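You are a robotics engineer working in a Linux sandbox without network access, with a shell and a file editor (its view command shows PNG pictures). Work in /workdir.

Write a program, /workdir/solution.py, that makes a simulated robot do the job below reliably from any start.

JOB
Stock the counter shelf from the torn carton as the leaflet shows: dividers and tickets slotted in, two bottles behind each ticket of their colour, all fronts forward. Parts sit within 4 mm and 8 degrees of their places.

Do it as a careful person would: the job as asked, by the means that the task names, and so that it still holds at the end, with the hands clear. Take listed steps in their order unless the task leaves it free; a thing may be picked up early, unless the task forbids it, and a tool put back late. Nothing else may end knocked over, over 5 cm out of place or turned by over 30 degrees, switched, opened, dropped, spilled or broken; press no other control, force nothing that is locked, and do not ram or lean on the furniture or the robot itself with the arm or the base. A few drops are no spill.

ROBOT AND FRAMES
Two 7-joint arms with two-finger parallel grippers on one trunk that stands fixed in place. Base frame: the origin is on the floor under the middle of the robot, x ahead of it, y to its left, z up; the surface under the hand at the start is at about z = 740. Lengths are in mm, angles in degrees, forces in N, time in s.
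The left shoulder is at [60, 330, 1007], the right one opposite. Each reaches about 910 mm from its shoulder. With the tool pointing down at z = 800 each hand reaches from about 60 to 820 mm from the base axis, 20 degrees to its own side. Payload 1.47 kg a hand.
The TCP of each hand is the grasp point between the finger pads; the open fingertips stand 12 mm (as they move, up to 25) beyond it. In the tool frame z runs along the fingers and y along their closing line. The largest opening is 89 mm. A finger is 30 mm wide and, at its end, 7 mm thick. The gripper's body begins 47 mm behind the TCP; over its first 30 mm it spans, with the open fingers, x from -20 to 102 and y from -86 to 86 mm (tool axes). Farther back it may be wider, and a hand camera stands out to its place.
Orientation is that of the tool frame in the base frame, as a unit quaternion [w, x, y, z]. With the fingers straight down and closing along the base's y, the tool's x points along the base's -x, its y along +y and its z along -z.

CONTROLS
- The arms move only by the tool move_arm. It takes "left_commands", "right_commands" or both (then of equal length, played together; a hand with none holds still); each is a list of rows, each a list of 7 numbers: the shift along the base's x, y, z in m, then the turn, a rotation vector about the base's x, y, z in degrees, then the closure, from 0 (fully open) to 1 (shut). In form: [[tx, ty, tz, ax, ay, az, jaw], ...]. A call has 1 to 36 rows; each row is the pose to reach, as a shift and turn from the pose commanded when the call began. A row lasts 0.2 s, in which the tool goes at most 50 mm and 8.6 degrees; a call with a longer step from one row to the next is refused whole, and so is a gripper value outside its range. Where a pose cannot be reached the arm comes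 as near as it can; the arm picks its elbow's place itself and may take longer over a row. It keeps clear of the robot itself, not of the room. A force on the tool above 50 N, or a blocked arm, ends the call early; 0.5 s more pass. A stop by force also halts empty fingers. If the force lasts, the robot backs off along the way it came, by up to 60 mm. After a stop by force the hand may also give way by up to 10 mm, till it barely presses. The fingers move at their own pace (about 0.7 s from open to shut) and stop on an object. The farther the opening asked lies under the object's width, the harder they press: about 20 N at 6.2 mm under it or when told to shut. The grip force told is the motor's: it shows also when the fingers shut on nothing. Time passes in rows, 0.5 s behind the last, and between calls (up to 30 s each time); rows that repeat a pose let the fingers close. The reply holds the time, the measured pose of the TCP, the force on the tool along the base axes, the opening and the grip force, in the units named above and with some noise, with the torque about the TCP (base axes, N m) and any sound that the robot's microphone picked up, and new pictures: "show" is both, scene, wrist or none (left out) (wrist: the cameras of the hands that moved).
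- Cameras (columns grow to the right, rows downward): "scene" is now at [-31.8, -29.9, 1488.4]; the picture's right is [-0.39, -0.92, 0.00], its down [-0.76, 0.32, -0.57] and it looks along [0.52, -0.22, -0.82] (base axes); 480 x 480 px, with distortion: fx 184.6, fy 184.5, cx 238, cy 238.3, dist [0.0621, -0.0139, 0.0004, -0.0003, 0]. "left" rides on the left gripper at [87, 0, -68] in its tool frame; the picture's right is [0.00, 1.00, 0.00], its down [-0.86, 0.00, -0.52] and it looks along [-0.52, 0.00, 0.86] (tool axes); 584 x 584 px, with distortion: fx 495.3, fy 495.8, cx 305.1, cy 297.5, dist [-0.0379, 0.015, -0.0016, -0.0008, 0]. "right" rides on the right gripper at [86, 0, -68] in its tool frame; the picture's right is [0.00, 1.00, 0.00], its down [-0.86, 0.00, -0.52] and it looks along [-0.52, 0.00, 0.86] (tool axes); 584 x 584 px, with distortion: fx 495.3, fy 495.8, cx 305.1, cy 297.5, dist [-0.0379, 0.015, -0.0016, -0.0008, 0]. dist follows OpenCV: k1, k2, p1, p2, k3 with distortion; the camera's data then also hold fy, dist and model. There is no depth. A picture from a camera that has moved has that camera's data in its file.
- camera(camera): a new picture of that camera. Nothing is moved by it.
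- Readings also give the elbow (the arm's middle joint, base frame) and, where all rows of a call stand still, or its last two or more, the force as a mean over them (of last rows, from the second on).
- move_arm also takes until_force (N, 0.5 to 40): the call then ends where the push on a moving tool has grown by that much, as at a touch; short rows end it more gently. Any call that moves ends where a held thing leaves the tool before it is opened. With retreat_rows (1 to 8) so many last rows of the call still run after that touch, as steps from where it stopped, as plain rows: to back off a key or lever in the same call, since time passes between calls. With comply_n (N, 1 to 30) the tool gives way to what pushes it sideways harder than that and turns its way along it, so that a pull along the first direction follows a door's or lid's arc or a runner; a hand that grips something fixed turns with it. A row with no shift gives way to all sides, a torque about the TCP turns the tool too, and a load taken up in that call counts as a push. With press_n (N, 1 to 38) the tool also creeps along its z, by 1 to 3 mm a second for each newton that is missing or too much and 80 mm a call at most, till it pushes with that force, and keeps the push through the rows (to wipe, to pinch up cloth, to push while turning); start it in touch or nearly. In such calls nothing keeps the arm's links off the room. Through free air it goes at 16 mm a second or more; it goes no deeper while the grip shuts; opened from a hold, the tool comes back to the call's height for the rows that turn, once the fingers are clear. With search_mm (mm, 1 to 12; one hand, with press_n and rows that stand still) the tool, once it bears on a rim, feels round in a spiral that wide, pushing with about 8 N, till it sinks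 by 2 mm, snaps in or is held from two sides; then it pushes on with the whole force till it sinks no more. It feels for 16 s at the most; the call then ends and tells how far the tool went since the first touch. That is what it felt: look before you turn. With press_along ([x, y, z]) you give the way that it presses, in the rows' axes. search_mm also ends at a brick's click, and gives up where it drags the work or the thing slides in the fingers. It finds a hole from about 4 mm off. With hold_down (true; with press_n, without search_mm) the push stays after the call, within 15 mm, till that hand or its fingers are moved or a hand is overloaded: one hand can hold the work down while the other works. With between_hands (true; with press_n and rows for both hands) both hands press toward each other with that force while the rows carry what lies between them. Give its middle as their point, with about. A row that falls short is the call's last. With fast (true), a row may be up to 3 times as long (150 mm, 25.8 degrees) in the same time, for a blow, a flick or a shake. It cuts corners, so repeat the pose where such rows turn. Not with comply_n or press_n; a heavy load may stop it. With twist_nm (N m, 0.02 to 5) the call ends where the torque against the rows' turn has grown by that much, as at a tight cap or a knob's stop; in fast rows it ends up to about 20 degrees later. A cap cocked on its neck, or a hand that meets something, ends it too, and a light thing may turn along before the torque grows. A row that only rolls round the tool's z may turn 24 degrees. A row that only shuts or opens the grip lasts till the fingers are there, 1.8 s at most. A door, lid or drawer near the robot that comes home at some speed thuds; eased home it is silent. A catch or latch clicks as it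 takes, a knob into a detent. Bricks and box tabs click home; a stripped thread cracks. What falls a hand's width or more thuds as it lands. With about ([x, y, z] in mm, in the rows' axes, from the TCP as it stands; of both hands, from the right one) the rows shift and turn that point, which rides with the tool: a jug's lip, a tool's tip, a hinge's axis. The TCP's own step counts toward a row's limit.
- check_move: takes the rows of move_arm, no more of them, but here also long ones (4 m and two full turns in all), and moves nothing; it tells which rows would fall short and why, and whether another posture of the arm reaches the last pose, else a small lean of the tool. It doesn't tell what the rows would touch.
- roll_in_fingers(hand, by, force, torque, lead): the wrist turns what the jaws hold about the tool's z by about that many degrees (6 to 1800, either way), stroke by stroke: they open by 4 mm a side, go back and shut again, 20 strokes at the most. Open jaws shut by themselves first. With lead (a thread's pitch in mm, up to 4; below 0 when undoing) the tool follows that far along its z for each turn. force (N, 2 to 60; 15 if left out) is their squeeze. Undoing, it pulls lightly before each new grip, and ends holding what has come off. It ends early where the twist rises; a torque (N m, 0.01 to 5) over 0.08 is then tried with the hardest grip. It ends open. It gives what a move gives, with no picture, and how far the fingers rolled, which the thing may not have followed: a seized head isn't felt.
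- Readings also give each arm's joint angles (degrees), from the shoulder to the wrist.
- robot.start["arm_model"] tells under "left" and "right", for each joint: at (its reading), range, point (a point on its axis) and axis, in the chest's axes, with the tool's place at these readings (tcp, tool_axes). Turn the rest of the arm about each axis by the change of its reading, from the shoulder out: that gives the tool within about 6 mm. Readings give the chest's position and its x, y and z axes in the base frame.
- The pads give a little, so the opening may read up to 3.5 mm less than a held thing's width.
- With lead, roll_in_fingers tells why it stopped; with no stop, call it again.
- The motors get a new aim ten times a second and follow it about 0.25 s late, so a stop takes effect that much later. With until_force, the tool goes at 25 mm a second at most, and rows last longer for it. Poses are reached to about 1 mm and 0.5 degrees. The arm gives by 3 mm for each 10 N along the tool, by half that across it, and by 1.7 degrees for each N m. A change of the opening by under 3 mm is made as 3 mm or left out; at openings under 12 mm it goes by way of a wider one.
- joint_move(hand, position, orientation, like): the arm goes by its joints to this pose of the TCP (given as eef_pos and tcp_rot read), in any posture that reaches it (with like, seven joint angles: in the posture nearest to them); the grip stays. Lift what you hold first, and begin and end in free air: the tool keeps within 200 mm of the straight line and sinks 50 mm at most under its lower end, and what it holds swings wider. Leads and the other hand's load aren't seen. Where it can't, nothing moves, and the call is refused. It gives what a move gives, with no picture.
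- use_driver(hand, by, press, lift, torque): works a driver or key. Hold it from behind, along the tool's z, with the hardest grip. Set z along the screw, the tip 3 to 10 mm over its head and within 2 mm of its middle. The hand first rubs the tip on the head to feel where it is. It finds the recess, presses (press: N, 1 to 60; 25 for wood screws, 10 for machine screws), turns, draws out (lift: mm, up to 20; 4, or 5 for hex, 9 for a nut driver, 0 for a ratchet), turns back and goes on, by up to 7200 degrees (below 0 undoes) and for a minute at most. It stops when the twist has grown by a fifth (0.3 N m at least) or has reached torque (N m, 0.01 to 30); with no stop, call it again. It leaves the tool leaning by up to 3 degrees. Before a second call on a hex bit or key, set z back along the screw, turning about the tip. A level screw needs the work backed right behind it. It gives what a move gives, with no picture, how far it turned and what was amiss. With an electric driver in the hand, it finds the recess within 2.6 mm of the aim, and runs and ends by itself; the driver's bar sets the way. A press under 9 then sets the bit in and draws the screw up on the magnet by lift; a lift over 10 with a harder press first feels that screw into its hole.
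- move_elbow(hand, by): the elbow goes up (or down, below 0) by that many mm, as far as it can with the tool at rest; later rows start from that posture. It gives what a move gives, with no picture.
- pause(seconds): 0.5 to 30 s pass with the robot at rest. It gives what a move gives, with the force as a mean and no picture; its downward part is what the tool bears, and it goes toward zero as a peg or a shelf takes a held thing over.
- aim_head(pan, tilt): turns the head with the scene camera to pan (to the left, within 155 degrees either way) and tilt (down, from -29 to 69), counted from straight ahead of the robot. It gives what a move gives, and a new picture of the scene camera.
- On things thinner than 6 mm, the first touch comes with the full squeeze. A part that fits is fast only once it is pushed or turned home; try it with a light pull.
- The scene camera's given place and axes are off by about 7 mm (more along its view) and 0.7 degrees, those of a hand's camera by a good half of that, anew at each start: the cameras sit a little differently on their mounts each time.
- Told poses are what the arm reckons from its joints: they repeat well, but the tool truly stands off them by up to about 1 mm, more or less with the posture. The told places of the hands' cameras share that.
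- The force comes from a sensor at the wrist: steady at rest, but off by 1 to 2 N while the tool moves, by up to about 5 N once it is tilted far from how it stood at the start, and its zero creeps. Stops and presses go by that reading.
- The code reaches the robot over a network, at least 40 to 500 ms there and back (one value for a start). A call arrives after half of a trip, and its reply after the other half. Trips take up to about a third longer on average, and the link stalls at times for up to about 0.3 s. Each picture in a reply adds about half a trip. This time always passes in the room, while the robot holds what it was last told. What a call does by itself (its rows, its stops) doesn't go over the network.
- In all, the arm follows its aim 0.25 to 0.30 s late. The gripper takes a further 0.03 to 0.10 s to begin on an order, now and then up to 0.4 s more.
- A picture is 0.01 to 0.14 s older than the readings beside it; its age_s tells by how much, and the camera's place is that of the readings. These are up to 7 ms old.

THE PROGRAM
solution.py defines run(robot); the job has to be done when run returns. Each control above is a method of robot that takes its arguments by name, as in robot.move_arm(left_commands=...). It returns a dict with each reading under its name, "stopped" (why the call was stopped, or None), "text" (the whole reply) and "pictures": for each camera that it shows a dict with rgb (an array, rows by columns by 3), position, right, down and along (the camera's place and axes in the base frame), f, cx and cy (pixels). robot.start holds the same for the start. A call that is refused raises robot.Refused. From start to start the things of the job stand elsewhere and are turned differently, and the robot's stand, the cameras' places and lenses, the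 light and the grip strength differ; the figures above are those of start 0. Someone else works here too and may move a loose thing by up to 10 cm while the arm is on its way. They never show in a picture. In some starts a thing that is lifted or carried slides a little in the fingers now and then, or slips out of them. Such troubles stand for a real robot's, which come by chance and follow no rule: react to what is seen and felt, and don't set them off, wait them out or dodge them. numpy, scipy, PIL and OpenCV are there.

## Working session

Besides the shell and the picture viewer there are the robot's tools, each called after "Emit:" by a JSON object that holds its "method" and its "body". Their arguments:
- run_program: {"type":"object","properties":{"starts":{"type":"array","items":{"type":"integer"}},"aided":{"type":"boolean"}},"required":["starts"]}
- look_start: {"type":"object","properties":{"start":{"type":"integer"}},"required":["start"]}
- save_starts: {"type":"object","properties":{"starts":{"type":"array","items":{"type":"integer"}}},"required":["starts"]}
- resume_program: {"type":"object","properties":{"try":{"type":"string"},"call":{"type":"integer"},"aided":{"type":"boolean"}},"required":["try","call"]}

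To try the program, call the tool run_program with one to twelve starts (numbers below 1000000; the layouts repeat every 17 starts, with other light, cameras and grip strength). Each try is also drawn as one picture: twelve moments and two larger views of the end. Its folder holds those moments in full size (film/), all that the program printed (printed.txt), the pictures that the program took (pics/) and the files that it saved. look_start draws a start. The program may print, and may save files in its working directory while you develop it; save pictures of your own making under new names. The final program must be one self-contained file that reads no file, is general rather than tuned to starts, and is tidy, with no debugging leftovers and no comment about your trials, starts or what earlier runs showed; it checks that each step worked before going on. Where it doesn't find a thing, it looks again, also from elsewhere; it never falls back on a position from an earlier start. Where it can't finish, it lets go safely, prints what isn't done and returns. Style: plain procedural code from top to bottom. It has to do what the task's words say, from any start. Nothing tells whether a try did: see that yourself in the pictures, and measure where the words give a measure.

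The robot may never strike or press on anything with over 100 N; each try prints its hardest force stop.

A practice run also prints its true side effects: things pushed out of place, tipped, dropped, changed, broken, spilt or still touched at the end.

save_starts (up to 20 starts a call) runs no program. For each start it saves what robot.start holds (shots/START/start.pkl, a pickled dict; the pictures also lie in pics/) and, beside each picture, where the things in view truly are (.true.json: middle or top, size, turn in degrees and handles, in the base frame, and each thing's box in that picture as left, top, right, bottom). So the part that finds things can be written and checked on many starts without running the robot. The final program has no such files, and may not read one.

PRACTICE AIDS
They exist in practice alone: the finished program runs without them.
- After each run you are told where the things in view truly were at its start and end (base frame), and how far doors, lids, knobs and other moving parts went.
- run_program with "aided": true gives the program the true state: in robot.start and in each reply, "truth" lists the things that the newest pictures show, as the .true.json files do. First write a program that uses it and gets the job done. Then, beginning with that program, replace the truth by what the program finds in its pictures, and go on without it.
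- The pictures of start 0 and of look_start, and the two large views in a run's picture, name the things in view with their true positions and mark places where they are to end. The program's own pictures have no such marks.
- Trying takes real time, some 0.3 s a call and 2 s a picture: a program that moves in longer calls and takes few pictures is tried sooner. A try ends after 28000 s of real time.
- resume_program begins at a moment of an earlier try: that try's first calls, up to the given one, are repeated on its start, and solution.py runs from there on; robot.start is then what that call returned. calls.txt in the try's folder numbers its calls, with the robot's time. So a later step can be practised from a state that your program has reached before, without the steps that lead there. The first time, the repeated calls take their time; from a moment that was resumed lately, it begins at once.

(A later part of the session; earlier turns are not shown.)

```bash
cd /workdir && cat src/a_core.py src/b_shapes.py src/c_pictures.py
```

```text
"""Stock the counter shelf as its leaflet shows: dividers, tickets, back row, front row.

The right arm does the work and its wrist camera does the looking. Lengths are in mm and
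angles in degrees. A pose is a 4 x 4 matrix. A box is a pose with three half sizes.
"""
import functools
import itertools

import cv2
import numpy as np
from scipy import ndimage, optimize
from scipy.spatial.transform import Rotation

X, Y, Z = np.eye(3)
DOWN = np.diag([-1.0, 1.0, -1.0])
SHOULDER = np.array([60.0, -330.0, 1007.0])
WRIST_SPAN = 635.0
TABLE_HEIGHT = 740.0
TABLE_FRONT = 245.0
WIDE_OPEN = 89.0
LENS = np.array([86.0, 0.0, -68.0])
SIGHT = np.array([-0.52, 0.0, 0.86])

world = {"random": np.random.default_rng(0)}


# ------------------------------------------------------------------ geometry

def unit(vector):
    return vector / (np.linalg.norm(vector, axis=-1, keepdims=True) + 1e-12)


def turn(axis, degrees=1.0):
    return cv2.Rodrigues(np.radians(np.asarray(axis, float) * degrees))[0]


def turn_of(rotation):
    return Rotation.from_matrix(rotation).as_rotvec(degrees=True)


def heading(degrees):
    return turn(Z, degrees) @ X


def bearing(vector):
    return np.degrees(np.arctan2(vector[1], vector[0]))


def wrapped(degrees):
    return (degrees + 180) % 360 - 180


def frame(position=(0, 0, 0), rotation=np.eye(3)):
    pose = np.eye(4)
    pose[:3, :3], pose[:3, 3] = rotation, position
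    return pose


def standing(x, y, z, yaw):
    return frame((x, y, z), turn(Z, yaw))


def inverse(pose):
    return frame(-pose[:3, 3] @ pose[:3, :3], pose[:3, :3].T)


def apply(pose, points):
    return np.asarray(points) @ pose[:3, :3].T + pose[:3, 3]


def shifted(pose, shift):
    return frame(pose[:3, 3] + shift, pose[:3, :3])


def turned_about(pose, rotation, pivot):
    return frame(pivot + rotation @ (pose[:3, 3] - pivot), rotation @ pose[:3, :3])


def difference(a, b):
    """Distance and angle between two poses."""
    return np.linalg.norm(a[:3, 3] - b[:3, 3]), np.linalg.norm(turn_of(a[:3, :3] @ b[:3, :3].T))


def lattice(*axes):
    return np.stack(np.meshgrid(*axes, indexing="ij"), -1)


# ------------------------------------------------------------------ the arm

def azimuth(position):
    return bearing(position - SHOULDER)


def tool_rotation(yaw, swing=(0, 0, 0)):
    """Fingers down, turned about the vertical by yaw, then swung about a level axis."""
    return turn(Z, yaw) @ turn(swing) @ DOWN


def yaw_and_swing(pose):
    """Undo tool_rotation, with the yaw counted within the range of the last joint."""
    axis = np.cross(-Z, pose[:3, 2])
    swing = unit(axis) * np.degrees(np.arctan2(np.linalg.norm(axis), -pose[2, 2]))
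    yaw = bearing((turn(-swing) @ pose[:3, :3] @ DOWN)[:, 0])
    middle = azimuth(pose[:3, 3]) - 168
    return middle + wrapped(yaw - middle), turn(Z, -yaw) @ swing


def stretch(pose):
    """How far the wrist has to be from the shoulder."""
    arm = pose[:3, 3] - 247 * pose[:3, 2] - SHOULDER
    along = arm @ pose[:3, 2]
    return np.hypot(along, np.sqrt(max(arm @ arm - along ** 2, 0)) - 76)


def tilt_of(axis):
    return np.degrees(np.arccos(np.clip(axis[2], -1, 1)))


def reachable(pose):
    return (tilt_of(-pose[:3, 2]) < 66 and 200 < stretch(pose) <= WRIST_SPAN
            and -310 < yaw_and_swing(pose)[0] - azimuth(pose[:3, 3]) < -20)


def eased(pose, pivot):
    """Lean the tool about the pivot just so far that the arm reaches."""
    axis = heading(azimuth(pose[:3, 3]) - 90)
    for lean in np.arange(0, 60, 0.5):
        leaned = turned_about(pose, turn(axis, lean), pivot)
        if stretch(leaned) <= WRIST_SPAN:
            break
    return leaned


def between(start, end, step=36.0):
    """Poses from start to end that take the wrist the way round that it can go."""
    (yaw0, swing0), (yaw1, swing1) = yaw_and_swing(start), yaw_and_swing(end)
    shift = end[:3, 3] - start[:3, 3]
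    count = int(max(np.linalg.norm(shift) / step, (abs(yaw1 - yaw0) + np.linalg.norm(swing1 - swing0)) / 7.5)) + 1
    return [frame(start[:3, 3] + shift * t, tool_rotation(yaw0 + (yaw1 - yaw0) * t, swing0 + (swing1 - swing0) * t))
            for t in np.arange(1, count + 1) / count]


def measured_pose():
    w, x, y, z = world["reply"]["right_tcp_rot"]
    return frame(world["reply"]["right_eef_pos"], Rotation.from_quat([x, y, z, w]).as_matrix())


def opening():
    return world["reply"]["right_gripper_width"]


def rows_for(poses):
    start = world["commanded"]
    return [[*((pose[:3, 3] - start[:3, 3]) / 1000).tolist(), *turn_of(pose[:3, :3] @ start[:3, :3].T).tolist(), world["jaw"]]
            for pose in poses]


def move(poses, width=None, step=40.0, hold=1, **options):
    """Go through the poses. Returns None on arrival, else "lost", "touch" or "short"."""
    if width is not None:
        world["jaw"] = float(np.clip(1 - width / WIDE_OPEN, 0, 1))
    path, last = [], world["commanded"]
    for pose in poses:
        shift, twist = pose[:3, 3] - last[:3, 3], turn_of(pose[:3, :3] @ last[:3, :3].T)
        count = int(max(np.linalg.norm(shift) / step, np.linalg.norm(twist) / 8.2)) + 1
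        path += [frame(last[:3, 3] + shift * t, turn(twist, t) @ last[:3, :3]) for t in np.arange(1, count + 1) / count]
        last = pose
    path += [last] * hold
    for first in range(0, len(path), 36):
        piece = path[first:first + 36]
        reply = world["reply"] = world["robot"].move_arm(right_commands=rows_for(piece), **options)
        distance, angle = difference(measured_pose(), piece[-1])
        if reply["stopped"] or distance > 5 or angle > 4:
            world["commanded"] = measured_pose()
            if not reply["stopped"]:
                return "short"
            return "lost" if "left the tool" in reply["stopped"] else "touch"
        world["commanded"] = piece[-1]
    return None


def raise_elbow():
    """Bring the elbow back over the arm's own plane when it has drifted to one side."""
    joints = world["reply"]["right_joint angles"]
    if abs(joints[2]) < 45 or abs(joints[1]) < 10:
        return
    pose = world["commanded"]
    around = azimuth(pose[:3, 3])
    like = [around, 0.0, 0.0, joints[3], 0.0, joints[5], float(np.clip(around - yaw_and_swing(pose)[0] - 180, -170, 170))]
    try:
        world["reply"] = world["robot"].joint_move(hand="right", position=world["reply"]["right_eef_pos"],
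                                                   orientation=world["reply"]["right_tcp_rot"], like=[float(a) for a in like])
    except world["robot"].Refused:
        return
    world["commanded"] = measured_pose()


def stow_left_arm():
    shift = (np.array([330.0, 520.0, 1130.0]) - world["reply"]["left_eef_pos"]) / 1000
    count = int(np.linalg.norm(shift) / 0.04) + 1
    world["reply"] = world["robot"].move_arm(left_commands=[[*(shift * k / count).tolist(), 0, 0, 0, 0] for k in range(1, count + 1)])


def viewpoint(target, yaw, tilt, distance):
    """Tool pose whose camera looks at the target along the yaw, tilted from straight down."""
    rotation = tool_rotation(yaw, -Y * (tilt - 31))
    return eased(frame(target - rotation @ (LENS + distance * SIGHT), rotation), target)


# ------------------------------------------------------------------ shapes
# Boxes are kept as rows: three axes, the middle, the half sizes. The fixtures' x runs away
# from the robot. A part stands on its origin, with x along its width and its front toward -y.

def blocks(*extents):
    """Boxes from their extents (x from, x to, y from, y to, z from, z to)."""
    ends = np.array(extents, float).reshape(-1, 3, 2)
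    return np.concatenate([np.tile(np.eye(3), (len(ends), 1, 1)), ends.mean(2)[:, None], abs(np.diff(ends))[:, None, :, 0] / 2], 1)


def placed(boxes, pose):
    moved = boxes.copy()
    moved[:, :4] = boxes[:, :4] @ pose[:3, :3].T
    moved[:, 3] += pose[:3, 3]
    return moved


def grown(boxes, margin):
    bigger = boxes.copy()
    bigger[:, 4] += margin
    return bigger


def corners(boxes):
    signs = np.array(list(itertools.product((-1, 1), repeat=3)))
    return boxes[:, 3:4] + (signs * boxes[:, 4:5]) @ boxes[:, :3]


def rim(x, y, half_x, half_y, z):
    points = [(x + i * half_x, y + j * half_y, z) for i, j in ((-1, -1), (1, -1), (1, 1), (-1, 1))]
    return list(zip(points, points[1:] + points[:1]))


def dotted(lines, spacing=5.0):
    """Points along the lines, and the direction at each."""
    points, directions = [], []
    for start, end in np.array(lines, float):
        count = max(2, int(np.linalg.norm(end - start) / spacing))
        points += list(np.linspace(start, end, count + 2)[1:-1])
        directions += [unit(end - start)] * count
    return np.array(points), np.array(directions)


LANES = {"pink": 105.0, "yellow": 35.0, "blue": -35.0, "black": -105.0}
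DIVIDER_SLOTS = (-70.0, 0.0, 70.0)
BOTTLE_ROWS = (22.5, -22.5)
SHELF_FLOOR = 30.0
TICKET_SLOT = (-75.6, 19.8)
TICKET_SOCKETS = [(x, -72.0) for x in (-75.0, -25.0, 25.0, 75.0)]
DIVIDER_SOCKETS = [(0.0, y) for y in (16.0, 58.0, 100.0)]
RACK_FLOOR = 8.0


def shelf_shape():
    boxes = [(-67.5, 67.5, -140, 140, 0, 30), (-70.4, -67.5, -140, 140, 0, 46), (-82.5, -67.5, -140, 140, 0, 32),
             (67.5, 70.4, -140, 140, 0, 99.5)]
    lines = [((x, -140, z), (x, 140, z)) for x, z in ((-67.5, 46), (-70.4, 46), (-82.5, 32), (-82.5, 0), (67.5, 99.5), (67.5, 46))]
    for side in (-1, 1):
        inner, outer = side * 140, side * 143.8
        boxes += [(-70.2, 70.2, inner, outer, 0, 85), (-42, 42, outer, side * 163, 0, 3)]
        lines += [((-82.5, inner, 0), (-82.5, inner, 32)), ((-82.5, inner, 32), (-70.4, inner, 32)),
                  ((-70.2, inner, 85), (67.5, inner, 85)), ((-70.2, outer, 85), (67.5, outer, 85)),
                  ((-70.2, outer, 85), (-70.2, outer, 0)), ((-53.5, inner, 30), (53.5, inner, 30))]
        for y in LANES.values():
            low, high = (y + way * (35 if abs(y + way * 35) > 100 else 29.6) for way in (-1, 1))
            boxes.append((side * 53.5, side * 67.5, low, high, 0, 46))
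            lines += [((side * 53.5, low, z), (side * 53.5, high, z)) for z in (30, 46)]
        for y, way in itertools.product(DIVIDER_SLOTS, (-1, 1)):
            lines += [((side * 53.5, y + way * 5.4, 46), (side * 67.5, y + way * 5.4, 46)),
                      ((side * 53.5, y + way * 2.5, 30), (side * 53.5, y + way * 2.5, 41))]
    for y in LANES.values():
        lines += rim(-77.3, y, 3.2, 28.5, 32)
    return dict(boxes=blocks(*boxes), edges=dotted(lines))


def rack_shape():
    boxes, lines = [(-100, 100, -125, 125, 0, 8)], rim(0, 0, 99.9, 124.7, 8)
    for sockets, half_x, half_y in ((TICKET_SOCKETS, 7.6, 32), (DIVIDER_SOCKETS, 72.6, 7.7)):
        for x, y in sockets:
            boxes.append((x - half_x, x + half_x, y - half_y, y + half_y, 0, 20))
            lines += rim(x, y, half_x, half_y, 8) + rim(x, y, half_x, half_y, 20) + rim(x, y, half_x - 3.1, half_y - 3.1, 20)
    return dict(boxes=blocks(*boxes), edges=dotted(lines))


def carton_shape():
    """The torn upper edges are uneven and bulge outward, so only the lower edges and the corners are given."""
    boxes = [(-115.5, 115.5, -130.5, 130.5, 0, 5)]
    for side, (inner, outer, low) in itertools.product((-1, 1), ((110, 115.5, 0), (115.5, 122, 45))):
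        boxes += [(side * inner, side * outer, -130.5, 130.5, low, 85), (-115.5, 115.5, side * (inner + 15), side * (outer + 15), low, 85)]
    lines = rim(0, 0, 115.5, 130.5, 0) + rim(0, 0, 110, 125, 5)
    return dict(boxes=blocks(*boxes), edges=dotted(lines + [(start, (*start[:2], 45)) for start, _ in lines]))


def ring_shape(heights, half_widths, half_depths, squareness, boxes):
    """A part as a stack of rounded rectangles, closed below and above."""
    angles = np.arange(40) * np.pi / 20
    power = np.pad(np.broadcast_to(squareness, len(heights)), 1, "edge")[:, None]
    radius = (abs(np.cos(angles)) ** power + abs(np.sin(angles)) ** power) ** (-1 / power)
    mesh = np.stack([np.r_[0.01, half_widths, 0.01][:, None] * radius * np.cos(angles),
                     np.r_[0.01, half_depths, 0.01][:, None] * radius * np.sin(angles),
                     np.pad(heights, 1, "edge")[:, None] + 0 * radius], -1)
    beside = np.roll(mesh, -1, 1)
    return dict(mesh=mesh, boxes=blocks(*boxes), height=heights[-1],
                normals=unit(np.cross(beside[1:] - mesh[:-1], mesh[1:] - beside[:-1])),
                middles=(mesh[1:] + mesh[:-1] + beside[1:] + beside[:-1]) / 4)


def bottle_shape(half_widths, squareness):
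    heights = [0, 2.6, 8, 21, 36, 52, 67, 83, 95, 101.5, 106, 109, 109.01, 135]
    half_depths = [13.4, 14.9, 15.1, 15.2, 15.3, 15.3, 15.3, 15.3, 15.0, 14.8, 14.3, 13.9, 13.5, 12.2]
    return ring_shape(heights, half_widths + [19.4, 17.0], half_depths, [squareness] * 12 + [2.6, 2.6],
                      [(-26.5, 26.5, -15.5, 15.5, 0, 109), (-19, 19, -13.2, 13.2, 109, 135)])


SHAPES = {
    "shelf": shelf_shape(),
    "rack": rack_shape(),
    "carton": carton_shape(),
    "leaflet": dict(boxes=placed(blocks((0, 60, -212, 212, 0, 300)), frame(rotation=turn(Y, 27)))),
    "divider": ring_shape([0, 14, 28, 43, 49, 53.6, 56.9, 58], [66.5] * 4 + [65.3, 62.1, 57.2, 51.5], [2] * 8, 60,
                          [(-66.5, 66.5, -2, 2, 0, 58)]),
    "ticket": dict(ring_shape([0, 14, 29, 43], [26] * 4, [2] * 4, 60, [(-26, 26, -2, 2, 0, 43)]),
                   price_box=dotted([[(x, -2.1, z) for x, z, _ in line] for line in rim(0, 22.3, 22.7, 7.7, 0)], 2.6)),
    "pink": bottle_shape([22.3, 23.7, 25.2, 26.2, 24.4, 21.9, 21.6, 23.0, 23.8, 22.7, 21.4, 20.2], 2.4),
    "yellow": bottle_shape([20.5, 23.5, 24.6, 26.0, 26.4, 25.6, 24.3, 21.7, 19.7, 19.4, 19.4, 19.4], 2.2),
    "blue": bottle_shape([18.8, 20.0, 20.5, 21.7, 22.8, 24.0, 25.3, 26.4, 26.6, 26.4, 24.3, 20.0], 3.1),
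    "black": bottle_shape([24.5, 26.0, 26.4, 26.6, 26.7, 26.7, 26.7, 26.7, 26.7, 26.7, 25.8, 23.4], 4.3),
}


def new_thing(kind, pose, colour=None):
    return dict(kind=kind, colour=colour, pose=pose, shape=SHAPES[colour if kind == "bottle" else kind],
                last_pose=None, faced=False, evidence=0.0, squared=False, doubted=False, views=[], moves=0, setbacks=0)


def boxes_of(things):
    return np.concatenate([placed(thing["shape"]["boxes"], thing["pose"]) for thing in things] + [np.zeros((0, 5, 3))])


def middle_of(part):
    return apply(part["pose"], Z * part["shape"]["height"] / 2)


def others(*excluded):
    """Every thing whose place is known, but for the given ones."""
    return [thing for thing in world["things"] if thing["pose"] is not None and not any(thing is other for other in excluded)]


def parts(*kinds):
    return [thing for thing in world["things"] if thing["kind"] in kinds]


def fingertip(width):
    return 25 - 0.93 * (55 - np.sqrt(55 ** 2 - (width / 2 - 8) ** 2))


def finger_boxes(width):
    """Both fingers and their linkage, in the tool frame."""
    tip, extents = fingertip(width), []
    for half_x, inner, outer, back, front in ((14, 0, 7, 11, 0), (15, 0, 13.5, 44, 11), (10, 2, 21, 53, 44),
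                                              (10, 2, 35, 61, 53), (10, 2, 51, 100, 61)):
        outer = min(width / 2 + outer, 87)
        extents += [(-half_x, half_x, side * (width / 2 + inner), side * outer, tip - back, tip - front) for side in (-1, 1)]
    return blocks(*extents)


PALM_BOXES = blocks((-20, 20, -53, 53, -77, -47), (-38, 38, -53, 53, -150, -77), (20, 102, -25, 25, -125, -52), (-46, 46, -46, 46, -290, -150))


# ------------------------------------------------------------------ pictures

CUES = {  # hue, saturation and brightness, the last as a share of the picture's grey
    "black": ((0, 360), (0.0, 0.30), (0.0, 0.42)),
    "pink": ((285, 338), (0.11, 1), (0.3, 9)),
    "yellow": ((43, 60), (0.45, 1), (0.35, 9)),
    "blue": ((192, 245), (0.33, 1), (0.2, 9)),
    "green": ((68, 115), (0.35, 1), (0.2, 9)),
    "glass": ((145, 188), (0.06, 0.22), (0.5, 9)),
    "card": ((15, 41), (0.3, 1), (0.1, 0.72)),
    "wood": ((20, 41), (0.24, 1), (0.72, 9)),
    "grey": ((0, 360), (0.0, 0.06), (0.42, 9)),
}
CUE = {name: number for number, name in enumerate(CUES, 1)}
UNSEEN = 255


def camera_of(view):
    return view["told"] @ world["mount"]


def eye_of(view):
    return camera_of(view)[:3, 3]


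def project(view, points):
    camera, picture = camera_of(view), view["lens"]
    local = (points - camera[:3, 3]) @ camera[:3, :3]
    x, y = (local[..., axis] / np.maximum(local[..., 2], 1.0) for axis in (0, 1))
    k1, k2, p1, p2 = picture["dist"][:4]
    square = np.minimum(x * x + y * y, 1.5)
    scale = 1 + k1 * square + k2 * square ** 2 + 2 * (p1 * y + p2 * x).clip(-0.1, 0.1)
    return np.stack([picture["f"] * (x * scale + p2 * square) + picture["cx"], picture["fy"] * (y * scale + p1 * square) + picture["cy"]], -1)


def view_from(picture):
    """A wrist picture with its colour cast taken out and each pixel given a cue."""
    rgb = cv2.GaussianBlur(picture["rgb"].astype(np.float32), (0, 0), 0.8) + 1
    sample = rgb[::5, ::5].reshape(-1, 3)
    level = sample.mean(1)
    greyish = (np.ptp(sample, axis=1) < 0.25 * level) & (level > 0.5 * np.percentile(level, 80))
    greyish |= not greyish.any()
    world["casts"].append(np.median(sample[greyish] / level[greyish, None], 0))
    rgb /= (np.median(world["casts"], 0) * np.percentile(level[greyish], 60)).astype(np.float32)
    hsv = cv2.cvtColor(cv2.GaussianBlur(rgb, (0, 0), 0.8), cv2.COLOR_RGB2HSV)
    cues = np.zeros(rgb.shape[:2], np.uint8)
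    for name, limits in CUES.items():
        cues[cv2.inRange(hsv, *map(tuple, np.array(limits, float).T.tolist())) > 0] = CUE[name]
    cues[hsv[..., 2] < 0.2] = CUE["black"]
    axes = Rotation.from_matrix(np.array([picture["right"], picture["down"], picture["along"]], float).T).as_matrix()
    view = dict(told=frame(picture["position"], axes), lens={key: picture[key] for key in ("f", "fy", "cx", "cy", "dist")},
                tones=np.sqrt(rgb + 0.05), cues=cues)
    rays = lattice(np.arange(len(cues)) - picture["cy"], np.arange(len(cues)) - picture["cx"], [picture["f"]])[:, :, 0] @ axes.T[[1, 0, 2]]
    off_table = rays[..., 0] * (view["told"][2, 3] - TABLE_HEIGHT) < rays[..., 2] * (view["told"][0, 3] - TABLE_FRONT)
    cues[off_table & (cues == CUE["black"])] = UNSEEN
    fingers = placed(grown(finger_boxes(opening()), 4.5), measured_pose())
    for outline in project(view, corners(fingers)):
        cv2.fillConvexPoly(cues, cv2.convexHull(outline.clip(-5000, 5000).astype(np.int32)), UNSEEN)
    cues[:3], cues[-3:], cues[:, :3], cues[:, -3:] = (UNSEEN,) * 4
    return view


def cues_at(view, points):
    pixels = np.round(project(view, points)).clip(0, len(view["cues"]) - 1).astype(int)
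    return view["cues"][pixels[..., 1], pixels[..., 0]]


def sampled(image, pixels):
    return cv2.remap(image, pixels.astype(np.float32), None, cv2.INTER_LINEAR, borderMode=cv2.BORDER_REPLICATE)


def screened(eye, points, boxes):
    """Which points have one of the boxes between them and the eye."""
    if not len(points):
        return np.zeros(0, bool)
    middle = points.mean(0)
    along = np.clip((boxes[:, 3] - eye) @ (middle - eye) / np.sum((middle - eye) ** 2), 0, 1)
    aside = np.linalg.norm(eye + along[:, None] * (middle - eye) - boxes[:, 3], axis=1)
    boxes = boxes[aside < np.linalg.norm(boxes[:, 4], axis=1) + np.linalg.norm(points - middle, axis=1).max()]
    start = np.einsum("bij,bj->bi", boxes[:, :3], eye - boxes[:, 3])
    way = ((points - eye) @ boxes[:, :3].reshape(-1, 3).T).reshape(len(points), -1, 3) + 1e-9
    low, high = (-boxes[:, 4] - start) / way, (boxes[:, 4] - start) / way
    enter, leave = np.minimum(low, high).max(2), np.maximum(low, high).min(2)
    return ((enter < leave) & (enter < 1) & (leave > 0)).any(1)


def in_sight(view, points, thing, margin=-0.7):
    """Which points on the thing the camera can see, with the other things grown by the margin."""
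    own = thing["shape"]["boxes"].copy()
    own[:, 4] = own[:, 4] * (0.7, 0.7, 0.97) if thing["kind"] == "bottle" else own[:, 4] - 0.7
    seen = cues_at(view, points) != UNSEEN
    seen[seen] = ~screened(eye_of(view), points[seen], np.concatenate([placed(own, thing["pose"]), grown(boxes_of(others(thing)), margin)]))
    return seen


# ------------------------------------------------------------------ fitting shapes to edges

def outline_of(thing, view):
    """The points where the view should show an edge of the thing, and that edge's direction."""
    shape, pose = thing["shape"], thing["pose"]
    if "edges" in shape:
        points, directions = shape["edges"]
    else:
        mesh = shape["mesh"]
        facing = np.sum((apply(inverse(pose), eye_of(view)) - shape["middles"]) * shape["normals"], -1) > 0
        crease = np.sum(shape["normals"][1:] * shape["normals"][:-1], -1) < 0.5
        ring, around = np.nonzero((facing[1:] != facing[:-1]) | (crease & facing[1:]))
        starts, ends = mesh[ring + 1, around], mesh[ring + 1, (around + 1) % mesh.shape[1]]
        ring, around = np.nonzero(facing != np.roll(facing, 1, 1))
        upright = mesh[ring + 1, around, 2] - mesh[ring, around, 2] > 1
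        starts, ends = np.r_[starts, mesh[ring, around][upright]], np.r_[ends, mesh[ring + 1, around][upright]]
        counts = np.round(np.linalg.norm(ends - starts, axis=1) / 2.6).astype(int)
        which = np.repeat(np.arange(len(counts)), counts)
        share = (np.arange(len(which)) - np.repeat(np.cumsum(counts) - counts, counts) + 0.5) / counts[which]
        points, directions = starts[which] + (ends - starts)[which] * share[:, None], unit(ends - starts)[which]
        if "price_box" in shape and thing["faced"] and unit(eye_of(view) - pose[:3, 3]) @ pose[:3, 1] < -0.25:
            points, directions = np.r_[points, shape["price_box"][0]], np.r_[directions, shape["price_box"][1]]
    points, directions = apply(pose, points), directions @ pose[:3, :3].T
    seen = in_sight(view, points, thing)
    return points[seen], directions[seen]


def find_edges(thing, view, reach, slide=0):
    """Look across the expected outline for edges, after sliding it as a whole to where it fits best.

    Returns the outline's points, their normals in the picture, and how far along these the edge is (NaN for none).
    """
    points, directions = outline_of(thing, view)
    if len(points) < 20:
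        return points[:0], np.zeros((0, 2)), np.zeros(0)
    pixels = project(view, points)
    along = unit(project(view, points + directions) - pixels)
    normals = along[:, ::-1] * (-1, 1)
    span = int(reach + 1.5 * slide) + 2
    steps = np.arange(-span, span + 0.1, 0.5)
    across = pixels[:, None] + steps[:, None] * normals[:, None]
    profile = sum(sampled(view["tones"], across + offset * along[:, None]) for offset in (-1.5, 0, 1.5)) / 3
    slope = np.linalg.norm(np.roll(profile, -1, 1) - np.roll(profile, 1, 1), axis=2)
    slope[:, [0, -1]] = 0
    rows, expected = np.arange(len(points)), np.zeros(len(points))
    if slide:
        offsets = lattice(*[np.arange(-slide, slide + 1)] * 2).reshape(-1, 2) @ normals.T
        strength = ndimage.gaussian_filter1d(slope / (slope + 0.06), 1.5, axis=1)
        expected = offsets[strength[rows, np.round(2 * (offsets + span)).astype(int)].sum(1).argmax()]
    peaks = (slope >= np.roll(slope, -1, 1)) & (slope > np.roll(slope, 1, 1)) & (slope > 0.014)
    away = (steps - expected[:, None]) / reach
    merit = peaks * np.sqrt(slope) * np.exp(-away ** 2) * (abs(away) <= 1)
    best = merit.argmax(1).clip(1, len(steps) - 2)
    before, at, after = (slope[rows, best + k] for k in (-1, 0, 1))
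    offset = steps[best] + 0.25 * (before - after) / np.minimum(before - 2 * at + after, -1e-6)
    return points, normals, np.where(merit.max(1) > 0, offset, np.nan)


FREE = (30, 30, 30, 30, 30, 30)
LEVEL = (30, 30, 0.5, 0.01, 0.01, 30)


def fit(things, views, stages, slack=LEVEL, calibrate=False):
    """Move the things until their outlines lie on the edges in the views.

    A stage is the reach and slide of one search for edges. The slack says how readily a thing
    shifts and turns along each base axis. With calibrate, the camera's seat on the hand is fitted too.
    """
    count = 6 * len(things)
    stiffness = 1 / np.r_[np.tile(slack, len(things)), np.repeat((3, 0.4) if calibrate else (1e-4, 1e-4), 3), np.full(3 * len(views), 0.25)] ** 2
    total = np.zeros(len(stiffness))
    for reach, slide in stages:
        slopes, misses = [], []
        for (i, thing), (j, view) in itertools.product(enumerate(things), enumerate(views)):
            points, normals, offsets = find_edges(thing, view, reach, slide)
            points, normals, offsets = (array[np.isfinite(offsets)] for array in (points, normals, offsets))
            camera = camera_of(view)
            push = np.einsum("nkd,nd->nk", project(view, points[:, None] + np.eye(3)) - project(view, points)[:, None], normals)
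            slope = np.zeros((len(points), len(total)))
            slope[:, 6 * i:6 * i + 6] = np.c_[push, np.radians(np.cross(points - pivot_of(thing), push))]
            slope[:, count:count + 6] = -np.c_[push @ camera[:3, :3], np.radians(np.cross(points - camera[:3, 3], push)) @ camera[:3, :3]]
            slope[:, count + 6 + 3 * j:count + 9 + 3 * j] = push
            slopes.append(slope)
            misses.append(offsets)
        slopes, misses = np.concatenate(slopes), np.concatenate(misses)
        change = np.zeros(len(total))
        for scale in np.geomspace(reach + slide, max(0.6, reach / 4), 5):
            weights = 0.3 / (1 + ((slopes @ change - misses) / scale) ** 2)
            change = np.linalg.solve((slopes.T * weights) @ slopes + np.diag(stiffness), (slopes.T * weights) @ misses - stiffness * total)
        total[:count + 6] += change[:count + 6]
        for thing, step in zip(things, change[:count].reshape(-1, 6)):
            thing["pose"] = shifted(turned_about(thing["pose"], turn(step[3:]), pivot_of(thing)), step[:3])
        world["mount"] = world["mount"] @ frame(change[count:count + 3], turn(change[count + 3:count + 6]))


def pivot_of(thing):
    return middle_of(thing) if "height" in thing["shape"] else thing["pose"][:3, 3]


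def edge_support(thing, views):
    """The share of the expected outline that the views show."""
    offsets = np.concatenate([find_edges(thing, view, 3)[2] for view in views])
    return np.sum(abs(offsets) < 1.5) / (len(offsets) + 10)
```

```bash
cd /workdir && cat src/d_fixtures.py src/e_parts.py
```

```text
# ------------------------------------------------------------------ finding the fixtures

AREA = ((220.0, 1000.0), (-930.0, 430.0))


def patch(cue, half_x, half_y, z):
    """Marks for a rectangle: its cue just inside the border, and not just outside."""
    inside, outside = (dotted(rim(0, 0, half_x + margin, half_y + margin, z), 30)[0] for margin in (-12, 14))
    return [(cue, point, 1 / len(inside)) for point in inside] + [(cue, point, -0.7 / len(outside)) for point in outside]


def drawing(y, z, spacing, drop):
    """Marks for a row of pink, yellow and blue bottles drawn on the leaflet."""
    return [(colour, (0.51 * (z - k * drop), y - k * spacing, z - k * drop), 1 / 12) for k, colour in enumerate(("pink", "yellow", "blue"))]


MARKS = {
    "shelf": patch("glass", 53.5, 140, 30) + [("green", (-76, y, 32), 1 / 20) for y in np.linspace(-130, 130, 10)],
    "rack": patch("wood", 100, 125, 8),
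    "carton": patch("card", 119, 135, 35),
    "leaflet": drawing(178, 68, 17, 4) + drawing(66, 84, 25, 8) + drawing(-82, 70, 30, 0) + drawing(-127, 187, 17.5, 4),
}


def share_of_cue(views, points, cue):
    """For each point, the share of the views that see the cue there."""
    seen = np.array([cues_at(view, points) for view in views])
    return (seen == CUE[cue]).sum(0) / ((seen != UNSEEN).sum(0) + 0.5)


def locate(kind, views, step=4.0):
    """Where on the table a fixture's marks agree best with the views, and how well."""
    xs, ys = (np.arange(low, high, step) for low, high in AREA)
    maps = {}
    for cue, point, _ in MARKS[kind]:
        if (cue, point[2]) not in maps:
            share = share_of_cue(views, lattice(xs, ys, [TABLE_HEIGHT + point[2]])[:, :, 0], cue)
            maps[cue, point[2]] = np.pad(ndimage.gaussian_filter(share, 1.0), 60).astype(np.float32)
    best = (-np.inf, None)
    for yaw in np.arange(-60, 60.1, 1.5):
        score = np.zeros((len(xs), len(ys)), np.float32)
        for cue, point, weight in MARKS[kind]:
            i, j = np.round(turn(Z, yaw) @ point / step).astype(int)[:2] + 60
            score += weight * maps[cue, point[2]][i:i + len(xs), j:j + len(ys)]
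        i, j = np.unravel_index(score.argmax(), score.shape)
        if score[i, j] > best[0]:
            best = (score[i, j], standing(xs[i], ys[j], TABLE_HEIGHT, yaw))
    return best


def fit_carton(views):
    """Fit the carton by its edges, from where it was and from where its colour shows."""
    carton, tried = world["carton"], []
    for pose, yaw in itertools.product((carton["pose"], locate("carton", views)[1]), (0, -7, 7, -14, 14)):
        carton["pose"] = standing(*pose[:2, 3], world["shelf"]["pose"][2, 3], bearing(pose[:3, 0]) + yaw)
        fit([carton], views, ((8, 14), (6, 8), (4, 4), (3, 0), (3, 0)))
        tried.append((edge_support(carton, views), carton["pose"]))
    carton["pose"] = max(tried, key=lambda entry: entry[0])[1]


def socket_poses(kind):
    """Where plates of this kind stand in the rack."""
    sockets, yaw = (TICKET_SOCKETS, -90) if kind == "ticket" else (DIVIDER_SOCKETS, 0)
    return [world["rack"]["pose"] @ standing(x, y, RACK_FLOOR, yaw) for x, y in sockets]


# ------------------------------------------------------------------ finding the parts

VOXEL = 6.0
ROUGH = ((6, 8), (5, 0), (3, 0))
SURE = 0.7
FINE = ((3, 0), (2, 0), (2, 0))
PRINT_LEVELS = {"pink": 0.017, "yellow": 0.021, "blue": 0.027, "black": 0.026, "name": 0.016}
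# The colour channel that shows a bottle's label best, and the label's brightness from the foot up, a digit for every 3 mm.
LABELS = {"pink": (1, "20031474564476655543333333454256789"), "yellow": (2, "68863333333333221138988997997995100"),
          "blue": (1, "42212324435557414652488666725769501"), "black": (0, "01122122533058377157612098034222222")}
BARCODE = "11159878897333333333333333333333333"


def within(points, boxes):
    local = np.einsum("bij,nbj->nbi", boxes[:, :3], points[:, None] - boxes[:, 3])
    return (abs(local) <= boxes[:, 4]).all(2).any(1)


def table_height():
    return TABLE_HEIGHT if world["shelf"]["pose"] is None else world["shelf"]["pose"][2, 3]


def floor_under(point):
    """The height of the table, or of the floor of the shelf or the carton, under a point."""
    for kind in ("shelf", "carton", "rack"):
        half = SHAPES[kind]["boxes"][0, 4]
        if world[kind]["pose"] is not None and (abs(apply(inverse(world[kind]["pose"]), point)[:2]) < half[:2]).all():
            return table_height() + 2 * half[2]
    return table_height()


def showing(part, views, most=6):
    """The nearest few views that have the part in the picture."""
    ends = apply(part["pose"], np.outer((0.3, 0.6, 0.9), Z) * part["shape"]["height"])
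    good = [view for view in views if np.sum(cues_at(view, ends) != UNSEEN) >= 2]
    return sorted(good, key=lambda view: np.linalg.norm(view["told"][:3, 3] - ends[1]))[:most]


def colour_support(part, views):
    """The share of the part's visible skin that has its colour."""
    skin = part["shape"]["middles"][1:-1, ::2].reshape(-1, 3) * (0.85, 0.85, 1)
    normals = part["shape"]["normals"][1:-1, ::2].reshape(-1, 3)
    agree = []
    for view in views:
        eye = apply(inverse(part["pose"]), eye_of(view))
        points = apply(part["pose"], skin[np.sum(unit(eye - skin) * normals, 1) > 0.15])
        points = points[~screened(eye_of(view), points, boxes_of(others(part)))]
        cues = cues_at(view, points)
        agree += list(cues[cues != UNSEEN] == CUE[part["colour"]])
    return np.sum(agree) / (len(agree) + 5)


def is_possible(part):
    """Whether the part, at its pose, is above the table and not inside something else."""
    core = apply(part["pose"], part["shape"]["mesh"][2:-2, ::10].reshape(-1, 3) * (0.5, 0.5, 1)) if part["kind"] == "bottle" else middle_of(part)[None]
    return lowest_of(part) > table_height() - 5 and not within(core, grown(boxes_of(others(part)), -1)).any()


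def likeness(part, views):
    """From 0 to 1, how well the views bear out the part at its pose."""
    if not views or not is_possible(part):
        return 0.0
    return edge_support(part, views) * (min(1.0, colour_support(part, views) / (0.25 if part["kind"] == "bottle" else 0.12)) if part["colour"] else 1.0)


def best_fit(part, guesses, views, slack):
    """Fit the part from each guessed pose, and again from all round the best while that is middling. Returns its likeness there."""
    best = (0.0, guesses[0])
    spread = np.minimum(slack, (7, 7, 5, 7, 7, 7))
    for _ in range(4):
        for part["pose"] in guesses:
            near = showing(part, views)
            if near:
                fit([part], near, ROUGH, slack)
                best = max(best, (likeness(part, near), part["pose"]), key=lambda entry: entry[0])
        part["pose"] = best[1]
        if not 0.45 < best[0] < 0.8:
            break
        jolts = world["random"].normal(0, spread, (10, 6))
        guesses = [shifted(turned_about(part["pose"], turn(jolt[3:]), middle_of(part)), jolt[:3]) for jolt in jolts]
    near = showing(part, views)
    if near:
        fit([part], near, ROUGH + FINE, slack)
    return likeness(part, near)


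def lowest_of(part):
    return apply(part["pose"], part["shape"]["mesh"])[..., 2].min()


def settle(part, believed):
    """A bottle that all but stands on its floor, or a plate that all but lies on it, does so exactly.

    The fingers set a bottle's heading more truly than pictures tell it, so that heading is kept unless it is clearly wrong.
    """
    middle, floor, normal = middle_of(part), floor_under(middle_of(part)), part["pose"][:3, 1]
    part["squared"] = part["squared"] and difference(part["pose"], believed)[1] < 11
    if part["kind"] == "bottle" and tilt_of(part["pose"][:3, 2]) < 3 and abs(part["pose"][2, 3] - floor) < 3.5:
        part["pose"] = standing(*middle[:2], floor, bearing((believed if part["squared"] else part["pose"])[:3, 0]))
    elif part["kind"] != "bottle":
        if tilt_of(abs(normal)) < 3.5 and middle[2] < floor + 3.8:
            part["pose"] = turned_about(part["pose"], turn(np.cross(normal, Z), np.degrees(np.sign(normal[2]))), middle)
        if lowest_of(part) < floor + 1.5 and tilt_of(abs(normal)) < 40:
            part["pose"] = shifted(part["pose"], Z * (floor - lowest_of(part)))


def play_of(part):
    """The part's pose and, for a plate, that pose leaning either way or not quite down."""
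    if part["kind"] == "bottle":
        return [part["pose"]]
    foot, level = np.r_[middle_of(part)[:2], lowest_of(part)], np.cross(part["pose"][:3, 1], Z)
    return [turned_about(part["pose"], turn(level, lean), foot) for lean in (0, 5, -5, 9, -9)] + [shifted(part["pose"], Z * 5)]


def refit(part, views):
    """Fit the part where it is believed to be, or else near there. Returns its likeness."""
    if not views:
        return 0.0
    believed, tried = part["pose"], []
    for part["pose"] in play_of(part):
        fit([part], views, FINE, FREE)
        tried.append((likeness(part, views), part["pose"]))
    score, pose = max(tried, key=lambda entry: entry[0])
    fallen = part["kind"] == "bottle" and tilt_of(believed[:3, 2]) > 10
    if score < (0.85 if fallen else 0.8):
        wider = best_fit(part, [believed] + (bottle_guesses(middle_of(part), believed[:3, 2]) if fallen else []), views, FREE)
        if wider > score + 0.03:
            score, pose = wider, part["pose"]
            part["evidence"] *= not fallen
    part["pose"] = pose if score >= SURE else believed
    settle(part, believed)
    return score


def face_of(part, view, side, low, high):
    """A band across the part's front (side -1) or back (side 1) as the view shows it, and which of its points are well seen."""
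    half, depth = (15, 15) if part["kind"] == "bottle" else (17, 2)
    points = apply(part["pose"], lattice(np.arange(-half, half + 1), [side * depth], np.arange(low, high))[:, 0])
    seen = in_sight(view, points.reshape(-1, 3), part, 3).reshape(points.shape[:2])
    frontal = unit(eye_of(view) - middle_of(part)) @ part["pose"][:3, 1] * side > 0.45
    return sampled(view["tones"], project(view, points)), seen & frontal


def print_on(part, view, side, low, high, level):
    """How richly printed a band across a face looks: above 0 if more than the level, 0 if it is not well seen."""
    face, seen = face_of(part, view, side, low - 3, high + 3)
    seen = ndimage.binary_erosion(seen, iterations=3)
    if seen.mean() < (0.11 if part["kind"] == "bottle" else 0.25):
        return 0.0
    face = np.log(face ** 2 + 0.45)
    detail = np.linalg.norm(cv2.GaussianBlur(face, (0, 0), 1) - cv2.GaussianBlur(face, (0, 0), 2), axis=2)
    return np.clip(np.log(np.percentile(detail[seen], 55) / PRINT_LEVELS[level] + 1e-3), -0.8, 0.8)


def label_on(bottle, view, side):
    """Above 0 if a face of the bottle looks like its label, below 0 if it looks like its barcode."""
    channel, label = LABELS[bottle["colour"]]
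    face, seen = face_of(bottle, view, side, 3, 108)
    seen = seen[3:-3].reshape(-1, len(label), 3).all((0, 2)).astype(float)
    profiles = np.array([face[3:-3, :, channel].reshape(-1, len(label), 3).mean((0, 2)), list(label), list(BARCODE)], float)
    bands = unit(seen * (profiles - ndimage.gaussian_filter1d(profiles * seen, 2) / (ndimage.gaussian_filter1d(seen, 2) + 1e-6)))
    return bands[0] @ (bands[1] - bands[2]) * seen.mean() + 0.5 * print_on(bottle, view, side, 44, 73, bottle["colour"])


def upside_down(part):
    return part["pose"] @ frame(Z * part["shape"]["height"], turn(Y, 180))


def read_divider(divider, views):
    """A divider has its round corners at the top. They are too faint where it stands on the bare table, but the shelf will show them."""
    believed, support = divider["pose"], edge_support(divider, views)
    faint = abs(believed[2, 2]) > 0.9 and floor_under(middle_of(divider)) == table_height()
    divider["pose"] = upside_down(divider)
    if edge_support(divider, views) < support + 0.005 + (1 if faint else 0.045) * believed[2, 2]:
        divider["pose"] = believed
    divider["faced"] = True


def read_ticket(ticket, views):
    """A ticket has its price on the front and its name at the top."""
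    front = 0.5 * ticket["faced"] - sum(side * print_on(ticket, view, side, 14, 30, ticket["colour"]) for view in views for side in (-1, 1))
    if abs(front) > 0.4:
        ticket.update(pose=ticket["pose"] @ standing(0, 0, 0, 180 * (front < 0)), faced=ticket["faced"] and front > 0)
        top = 0.5 * ticket["faced"] + sum(print_on(ticket, view, -1, 33, 40, "name") - print_on(ticket, view, -1, 3, 10, "name") for view in views)
        if abs(top) > 0.4:
            ticket.update(faced=True, pose=ticket["pose"] if top > 0 else upside_down(ticket))


def read_bottle(bottle, views):
    """A bottle has its label on the front and its barcode on the back. What is clearly seen adds to what was seen before."""
    front = -sum(side * label_on(bottle, view, side) for view in views for side in (-1, 1))
    print("FACING", round(front, 2)) if abs(front) < 0.8 or front * bottle["evidence"] < -0.1 else None
    front = bottle["evidence"] + front * (abs(front) > 0.3)
    bottle.update(pose=bottle["pose"] @ standing(0, 0, 0, 180 * (front < 0)), evidence=min(abs(front), 1.1),
                  faced=abs(front) > 0.55 and tilt_of(bottle["pose"][:3, 2]) < 10)


def read_facing(part, views):
    """Turn the part's pose so that its front and top are where the views show them. It stays unfaced if they do not."""
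    {"divider": read_divider, "ticket": read_ticket, "bottle": read_bottle}[part["kind"]](part, views)


def voxels_of(views):
    """The points over the table, with the cue that each view sees there."""
    points = lattice(*(np.arange(low, high, VOXEL) for low, high in AREA), TABLE_HEIGHT + np.arange(3, 200, VOXEL)).astype(np.float32)
    return points, np.array([cues_at(view, points) for view in views])


def cloud_of(part, views, voxels):
    """For each voxel that no known thing fills, how surely the views show the part's colour there."""
    points, cues = voxels
    cloud = np.zeros(points.shape[:3], np.float32)
    cue = CUE[part["colour"] or "grey"]
    likely = (cues == cue).sum(0) >= np.maximum(2, 0.3 * (cues != UNSEEN).sum(0))
    known = boxes_of(others(part))
    filled = np.concatenate([grown(boxes_of([thing]), 1 if thing["kind"] in MARKS else 4) for thing in others(part)])
    spots = np.argwhere(likely)
    for piece in np.array_split(spots, len(spots) // 3000 + 1):
        index = tuple(piece.T)
        seen = np.array([layer[index] for layer in cues])
        counts = np.array([~screened(eye_of(view), points[index], known) for view in views]) & (seen != UNSEEN)
        share = np.sum(counts & (seen == cue), 0) / (counts.sum(0) + 0.7)
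        cloud[index] = share * ~within(points[index], filled)
    return cloud


def best_rod(cloud, points, tilts):
    """The middle and direction of the bottle-long line that runs through the most of the cloud."""
    thin = ndimage.gaussian_filter(cloud, 1.5, mode="constant") - 0.7 * ndimage.gaussian_filter(cloud, 5.0, mode="constant")
    spots = np.argwhere(thin > 0.1)
    if tilts == [0]:
        spots = spots[abs(points[tuple(spots.T)][:, 2] - TABLE_HEIGHT - 88) < VOXEL]
    best = (0.1, None)
    for tilt in tilts if len(spots) else []:
        for way in np.linspace(0, 360, 1 + int(24 * np.sin(np.radians(tilt))), endpoint=False):
            direction = turn(heading(way), tilt) @ Z
            line = spots[:, None] + np.outer(np.linspace(-48, 48, 9), direction) / VOXEL
            score = ndimage.map_coordinates(thin, line.T, order=1).mean(0)
            if score.max() > best[0]:
                best = (score.max(), (points[tuple(spots[score.argmax()])].astype(float), direction))
    return best[1]


def bottle_guesses(middle, direction):
    """Poses along a rod of colour. The colour is weakest near a bottle's foot, so they are also slid that way."""
    across, floor = unit(np.cross(direction, Z + 0.01 * X)), floor_under(middle)
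    guesses = [frame(middle - axis * (67 + slide), turn(axis, roll) @ np.c_[across, np.cross(axis, across), axis])
               for axis in (direction, -direction) for roll in (0, 45, 90, 135) for slide in (0, 11, 22)]
    if abs(direction[2]) < 0.3 and middle[2] < floor + 40:
        guesses += [frame(np.r_[(middle - axis * (67 + slide))[:2], floor + height], turn(axis, roll) @ np.c_[across, np.cross(axis, across), axis])
                    for axis in unit(np.outer((1, -1), direction) * (1, 1, 0)) for roll, height in ((0, 15), (90, 25)) for slide in (0, 11, 22)]
    return guesses


def search_bottle(part, views, voxels, upright):
    """Look for a bottle of the part's colour that is not known yet: upright, or in any pose and then also on a weaker likeness."""
    cloud, points = cloud_of(part, views, voxels), voxels[0]
    best = (SURE if upright else 0.52, None)
    for _ in range(6 if upright else 4):
        rod = best_rod(cloud, points, [0] if upright else list(range(0, 91, 15)))
        if rod is None or best[0] > SURE:
            break
        middle, direction = rod
        if upright:
            score = best_fit(part, [standing(*middle[:2], floor_under(middle), yaw) for yaw in range(0, 180, 30)], views, LEVEL)
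        else:
            score = best_fit(part, bottle_guesses(middle, direction), views, FREE)
        if score > best[0]:
            best = (score, part["pose"])
        offset = points - middle
        cloud[np.linalg.norm(offset - (offset @ direction).clip(-50, 50)[..., None] * direction, axis=-1) < 18] = 0
    part["pose"] = best[1]


def free_sockets(part):
    taken = grown(boxes_of([plate for plate in others(part) if plate["kind"] in ("divider", "ticket")]), 8)
    return [pose for pose in socket_poses(part["kind"]) if not within(apply(pose, [Z * 20, Z * 30 + X * 20, Z * 30 - X * 20]), taken).any()]


def unexplained_edges(part, view):
    """The view with the part's cue only along edges that could be the part's and belong to nothing known."""
    cue = CUE[part["colour"] or "grey"]
    edges = cv2.Canny(np.uint8((view["tones"] * 150).clip(0, 255)), 12, 28, L2gradient=True) > 0
    region = ndimage.binary_fill_holes(ndimage.maximum_filter(view["cues"] == cue, 7))
    edges &= region & ~ndimage.minimum_filter(region, 15) if part["colour"] else ndimage.maximum_filter(view["cues"] == cue, 7)
    known = np.uint8(view["cues"] == UNSEEN)
    for thing in others(part, world["carton"]):
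        if "edges" in thing["shape"]:
            for pixel in project(view, outline_of(thing, view)[0]).round().astype(int).tolist():
                cv2.circle(known, pixel, 3, 1, -1)
        else:
            for outline in project(view, corners(grown(boxes_of([thing]), 1.5))):
                cv2.fillConvexPoly(known, cv2.convexHull(outline.clip(-5000, 5000).astype(np.int32)), 1)
    near = cv2.distanceTransform(np.uint8(~edges | (known > 0)), cv2.DIST_L2, 3) < 3.5
    return dict(view, cues=np.where(near, cue, known * UNSEEN).astype(np.uint8))


def plate_guesses(part, cloud, points, keenness, count=250000):
    """Poses at which the plate's outline runs through the cloud, bred from random ones, best first."""
    random = world["random"]
    half_width, height = part["shape"]["boxes"][0, 4, 0], part["shape"]["height"]
    outline = dotted([[(x, 0, z) for x, z, _ in line] for line in rim(0, 0, half_width, height / 2, 0)], half_width / 5)[0].astype(np.float32)
    weights = (cloud ** 3 * keenness).ravel().astype(float)
    if weights.sum() == 0:
        return []
    tilts = np.where(random.random(count) < 0.5, random.normal(90, 12, count), random.uniform(-90, 90, count))
    turns = Rotation.from_euler("ZXY", np.c_[random.uniform(0, 180, count), tilts, random.normal(0, 25, count)], degrees=True)
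    middles = points.reshape(-1, 3)[random.choice(len(weights), count, p=weights / weights.sum())] - turns.apply(random.choice(outline, count))
    for spread in (1.0, 0.8, 0.6, 0.45, 0.3, 0.2, 0):
        dots = outline @ turns.as_matrix().transpose(0, 2, 1).astype(np.float32)
        middles[:, 2] = np.maximum(middles[:, 2], table_height() + 1.5 - dots[..., 2].min(1))
        dots += (middles - points[0, 0, 0])[:, None]
        score = ndimage.map_coordinates(ndimage.gaussian_filter(cloud ** 2, spread), dots.T / VOXEL, order=1, mode="nearest").mean(0)
        order = np.argsort(-score)
        kinds = np.c_[middles[order] / 14, abs(turns.apply(Y)[order]) * 4, abs(turns.apply(X)[order]) * 4].round()
        best = order[np.sort(np.unique(kinds, axis=0, return_index=True)[1])[:300]]
        guesses = [frame(middles[i], turns[i].as_matrix()) @ frame(-Z * height / 2) for i in best[:12]]
        best = np.repeat(best, 60)
        middles = middles[best] + random.normal(0, 3.5 * spread, (len(best), 3))
        turns = turns[best] * Rotation.from_rotvec(random.normal(0, spread, (len(best), 3)) / (9, half_width / 3.5, half_width / 3.5))
    return guesses


def search_plate(part, views, spot):
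    """Look for a divider or ticket in any pose, most keenly round the spot where it was lost."""
    edge_views = [unexplained_edges(part, view) for view in views]
    voxels = voxels_of(edge_views)
    cloud, distances = cloud_of(part, edge_views, voxels), np.linalg.norm(voxels[0] - spot, axis=-1)
    guesses = [guess for nearness in (70, 1000) for guess in plate_guesses(part, cloud * np.exp(-distances / nearness / 15), voxels[0], np.exp(-distances / nearness))]
    guesses += [upside_down(dict(part, pose=guess)) for guess in guesses if part["kind"] == "divider"]
    seats = free_sockets(part) + [place["pose"] for place in world["places"] if place["kind"] == part["kind"]] + [part["last_pose"]]
    guesses += [pose for seat in seats if seat is not None for pose in play_of(dict(part, pose=seat))]
    if best_fit(part, guesses, views, FREE) < SURE:
        part["pose"] = None
    return part["pose"] is not None
```

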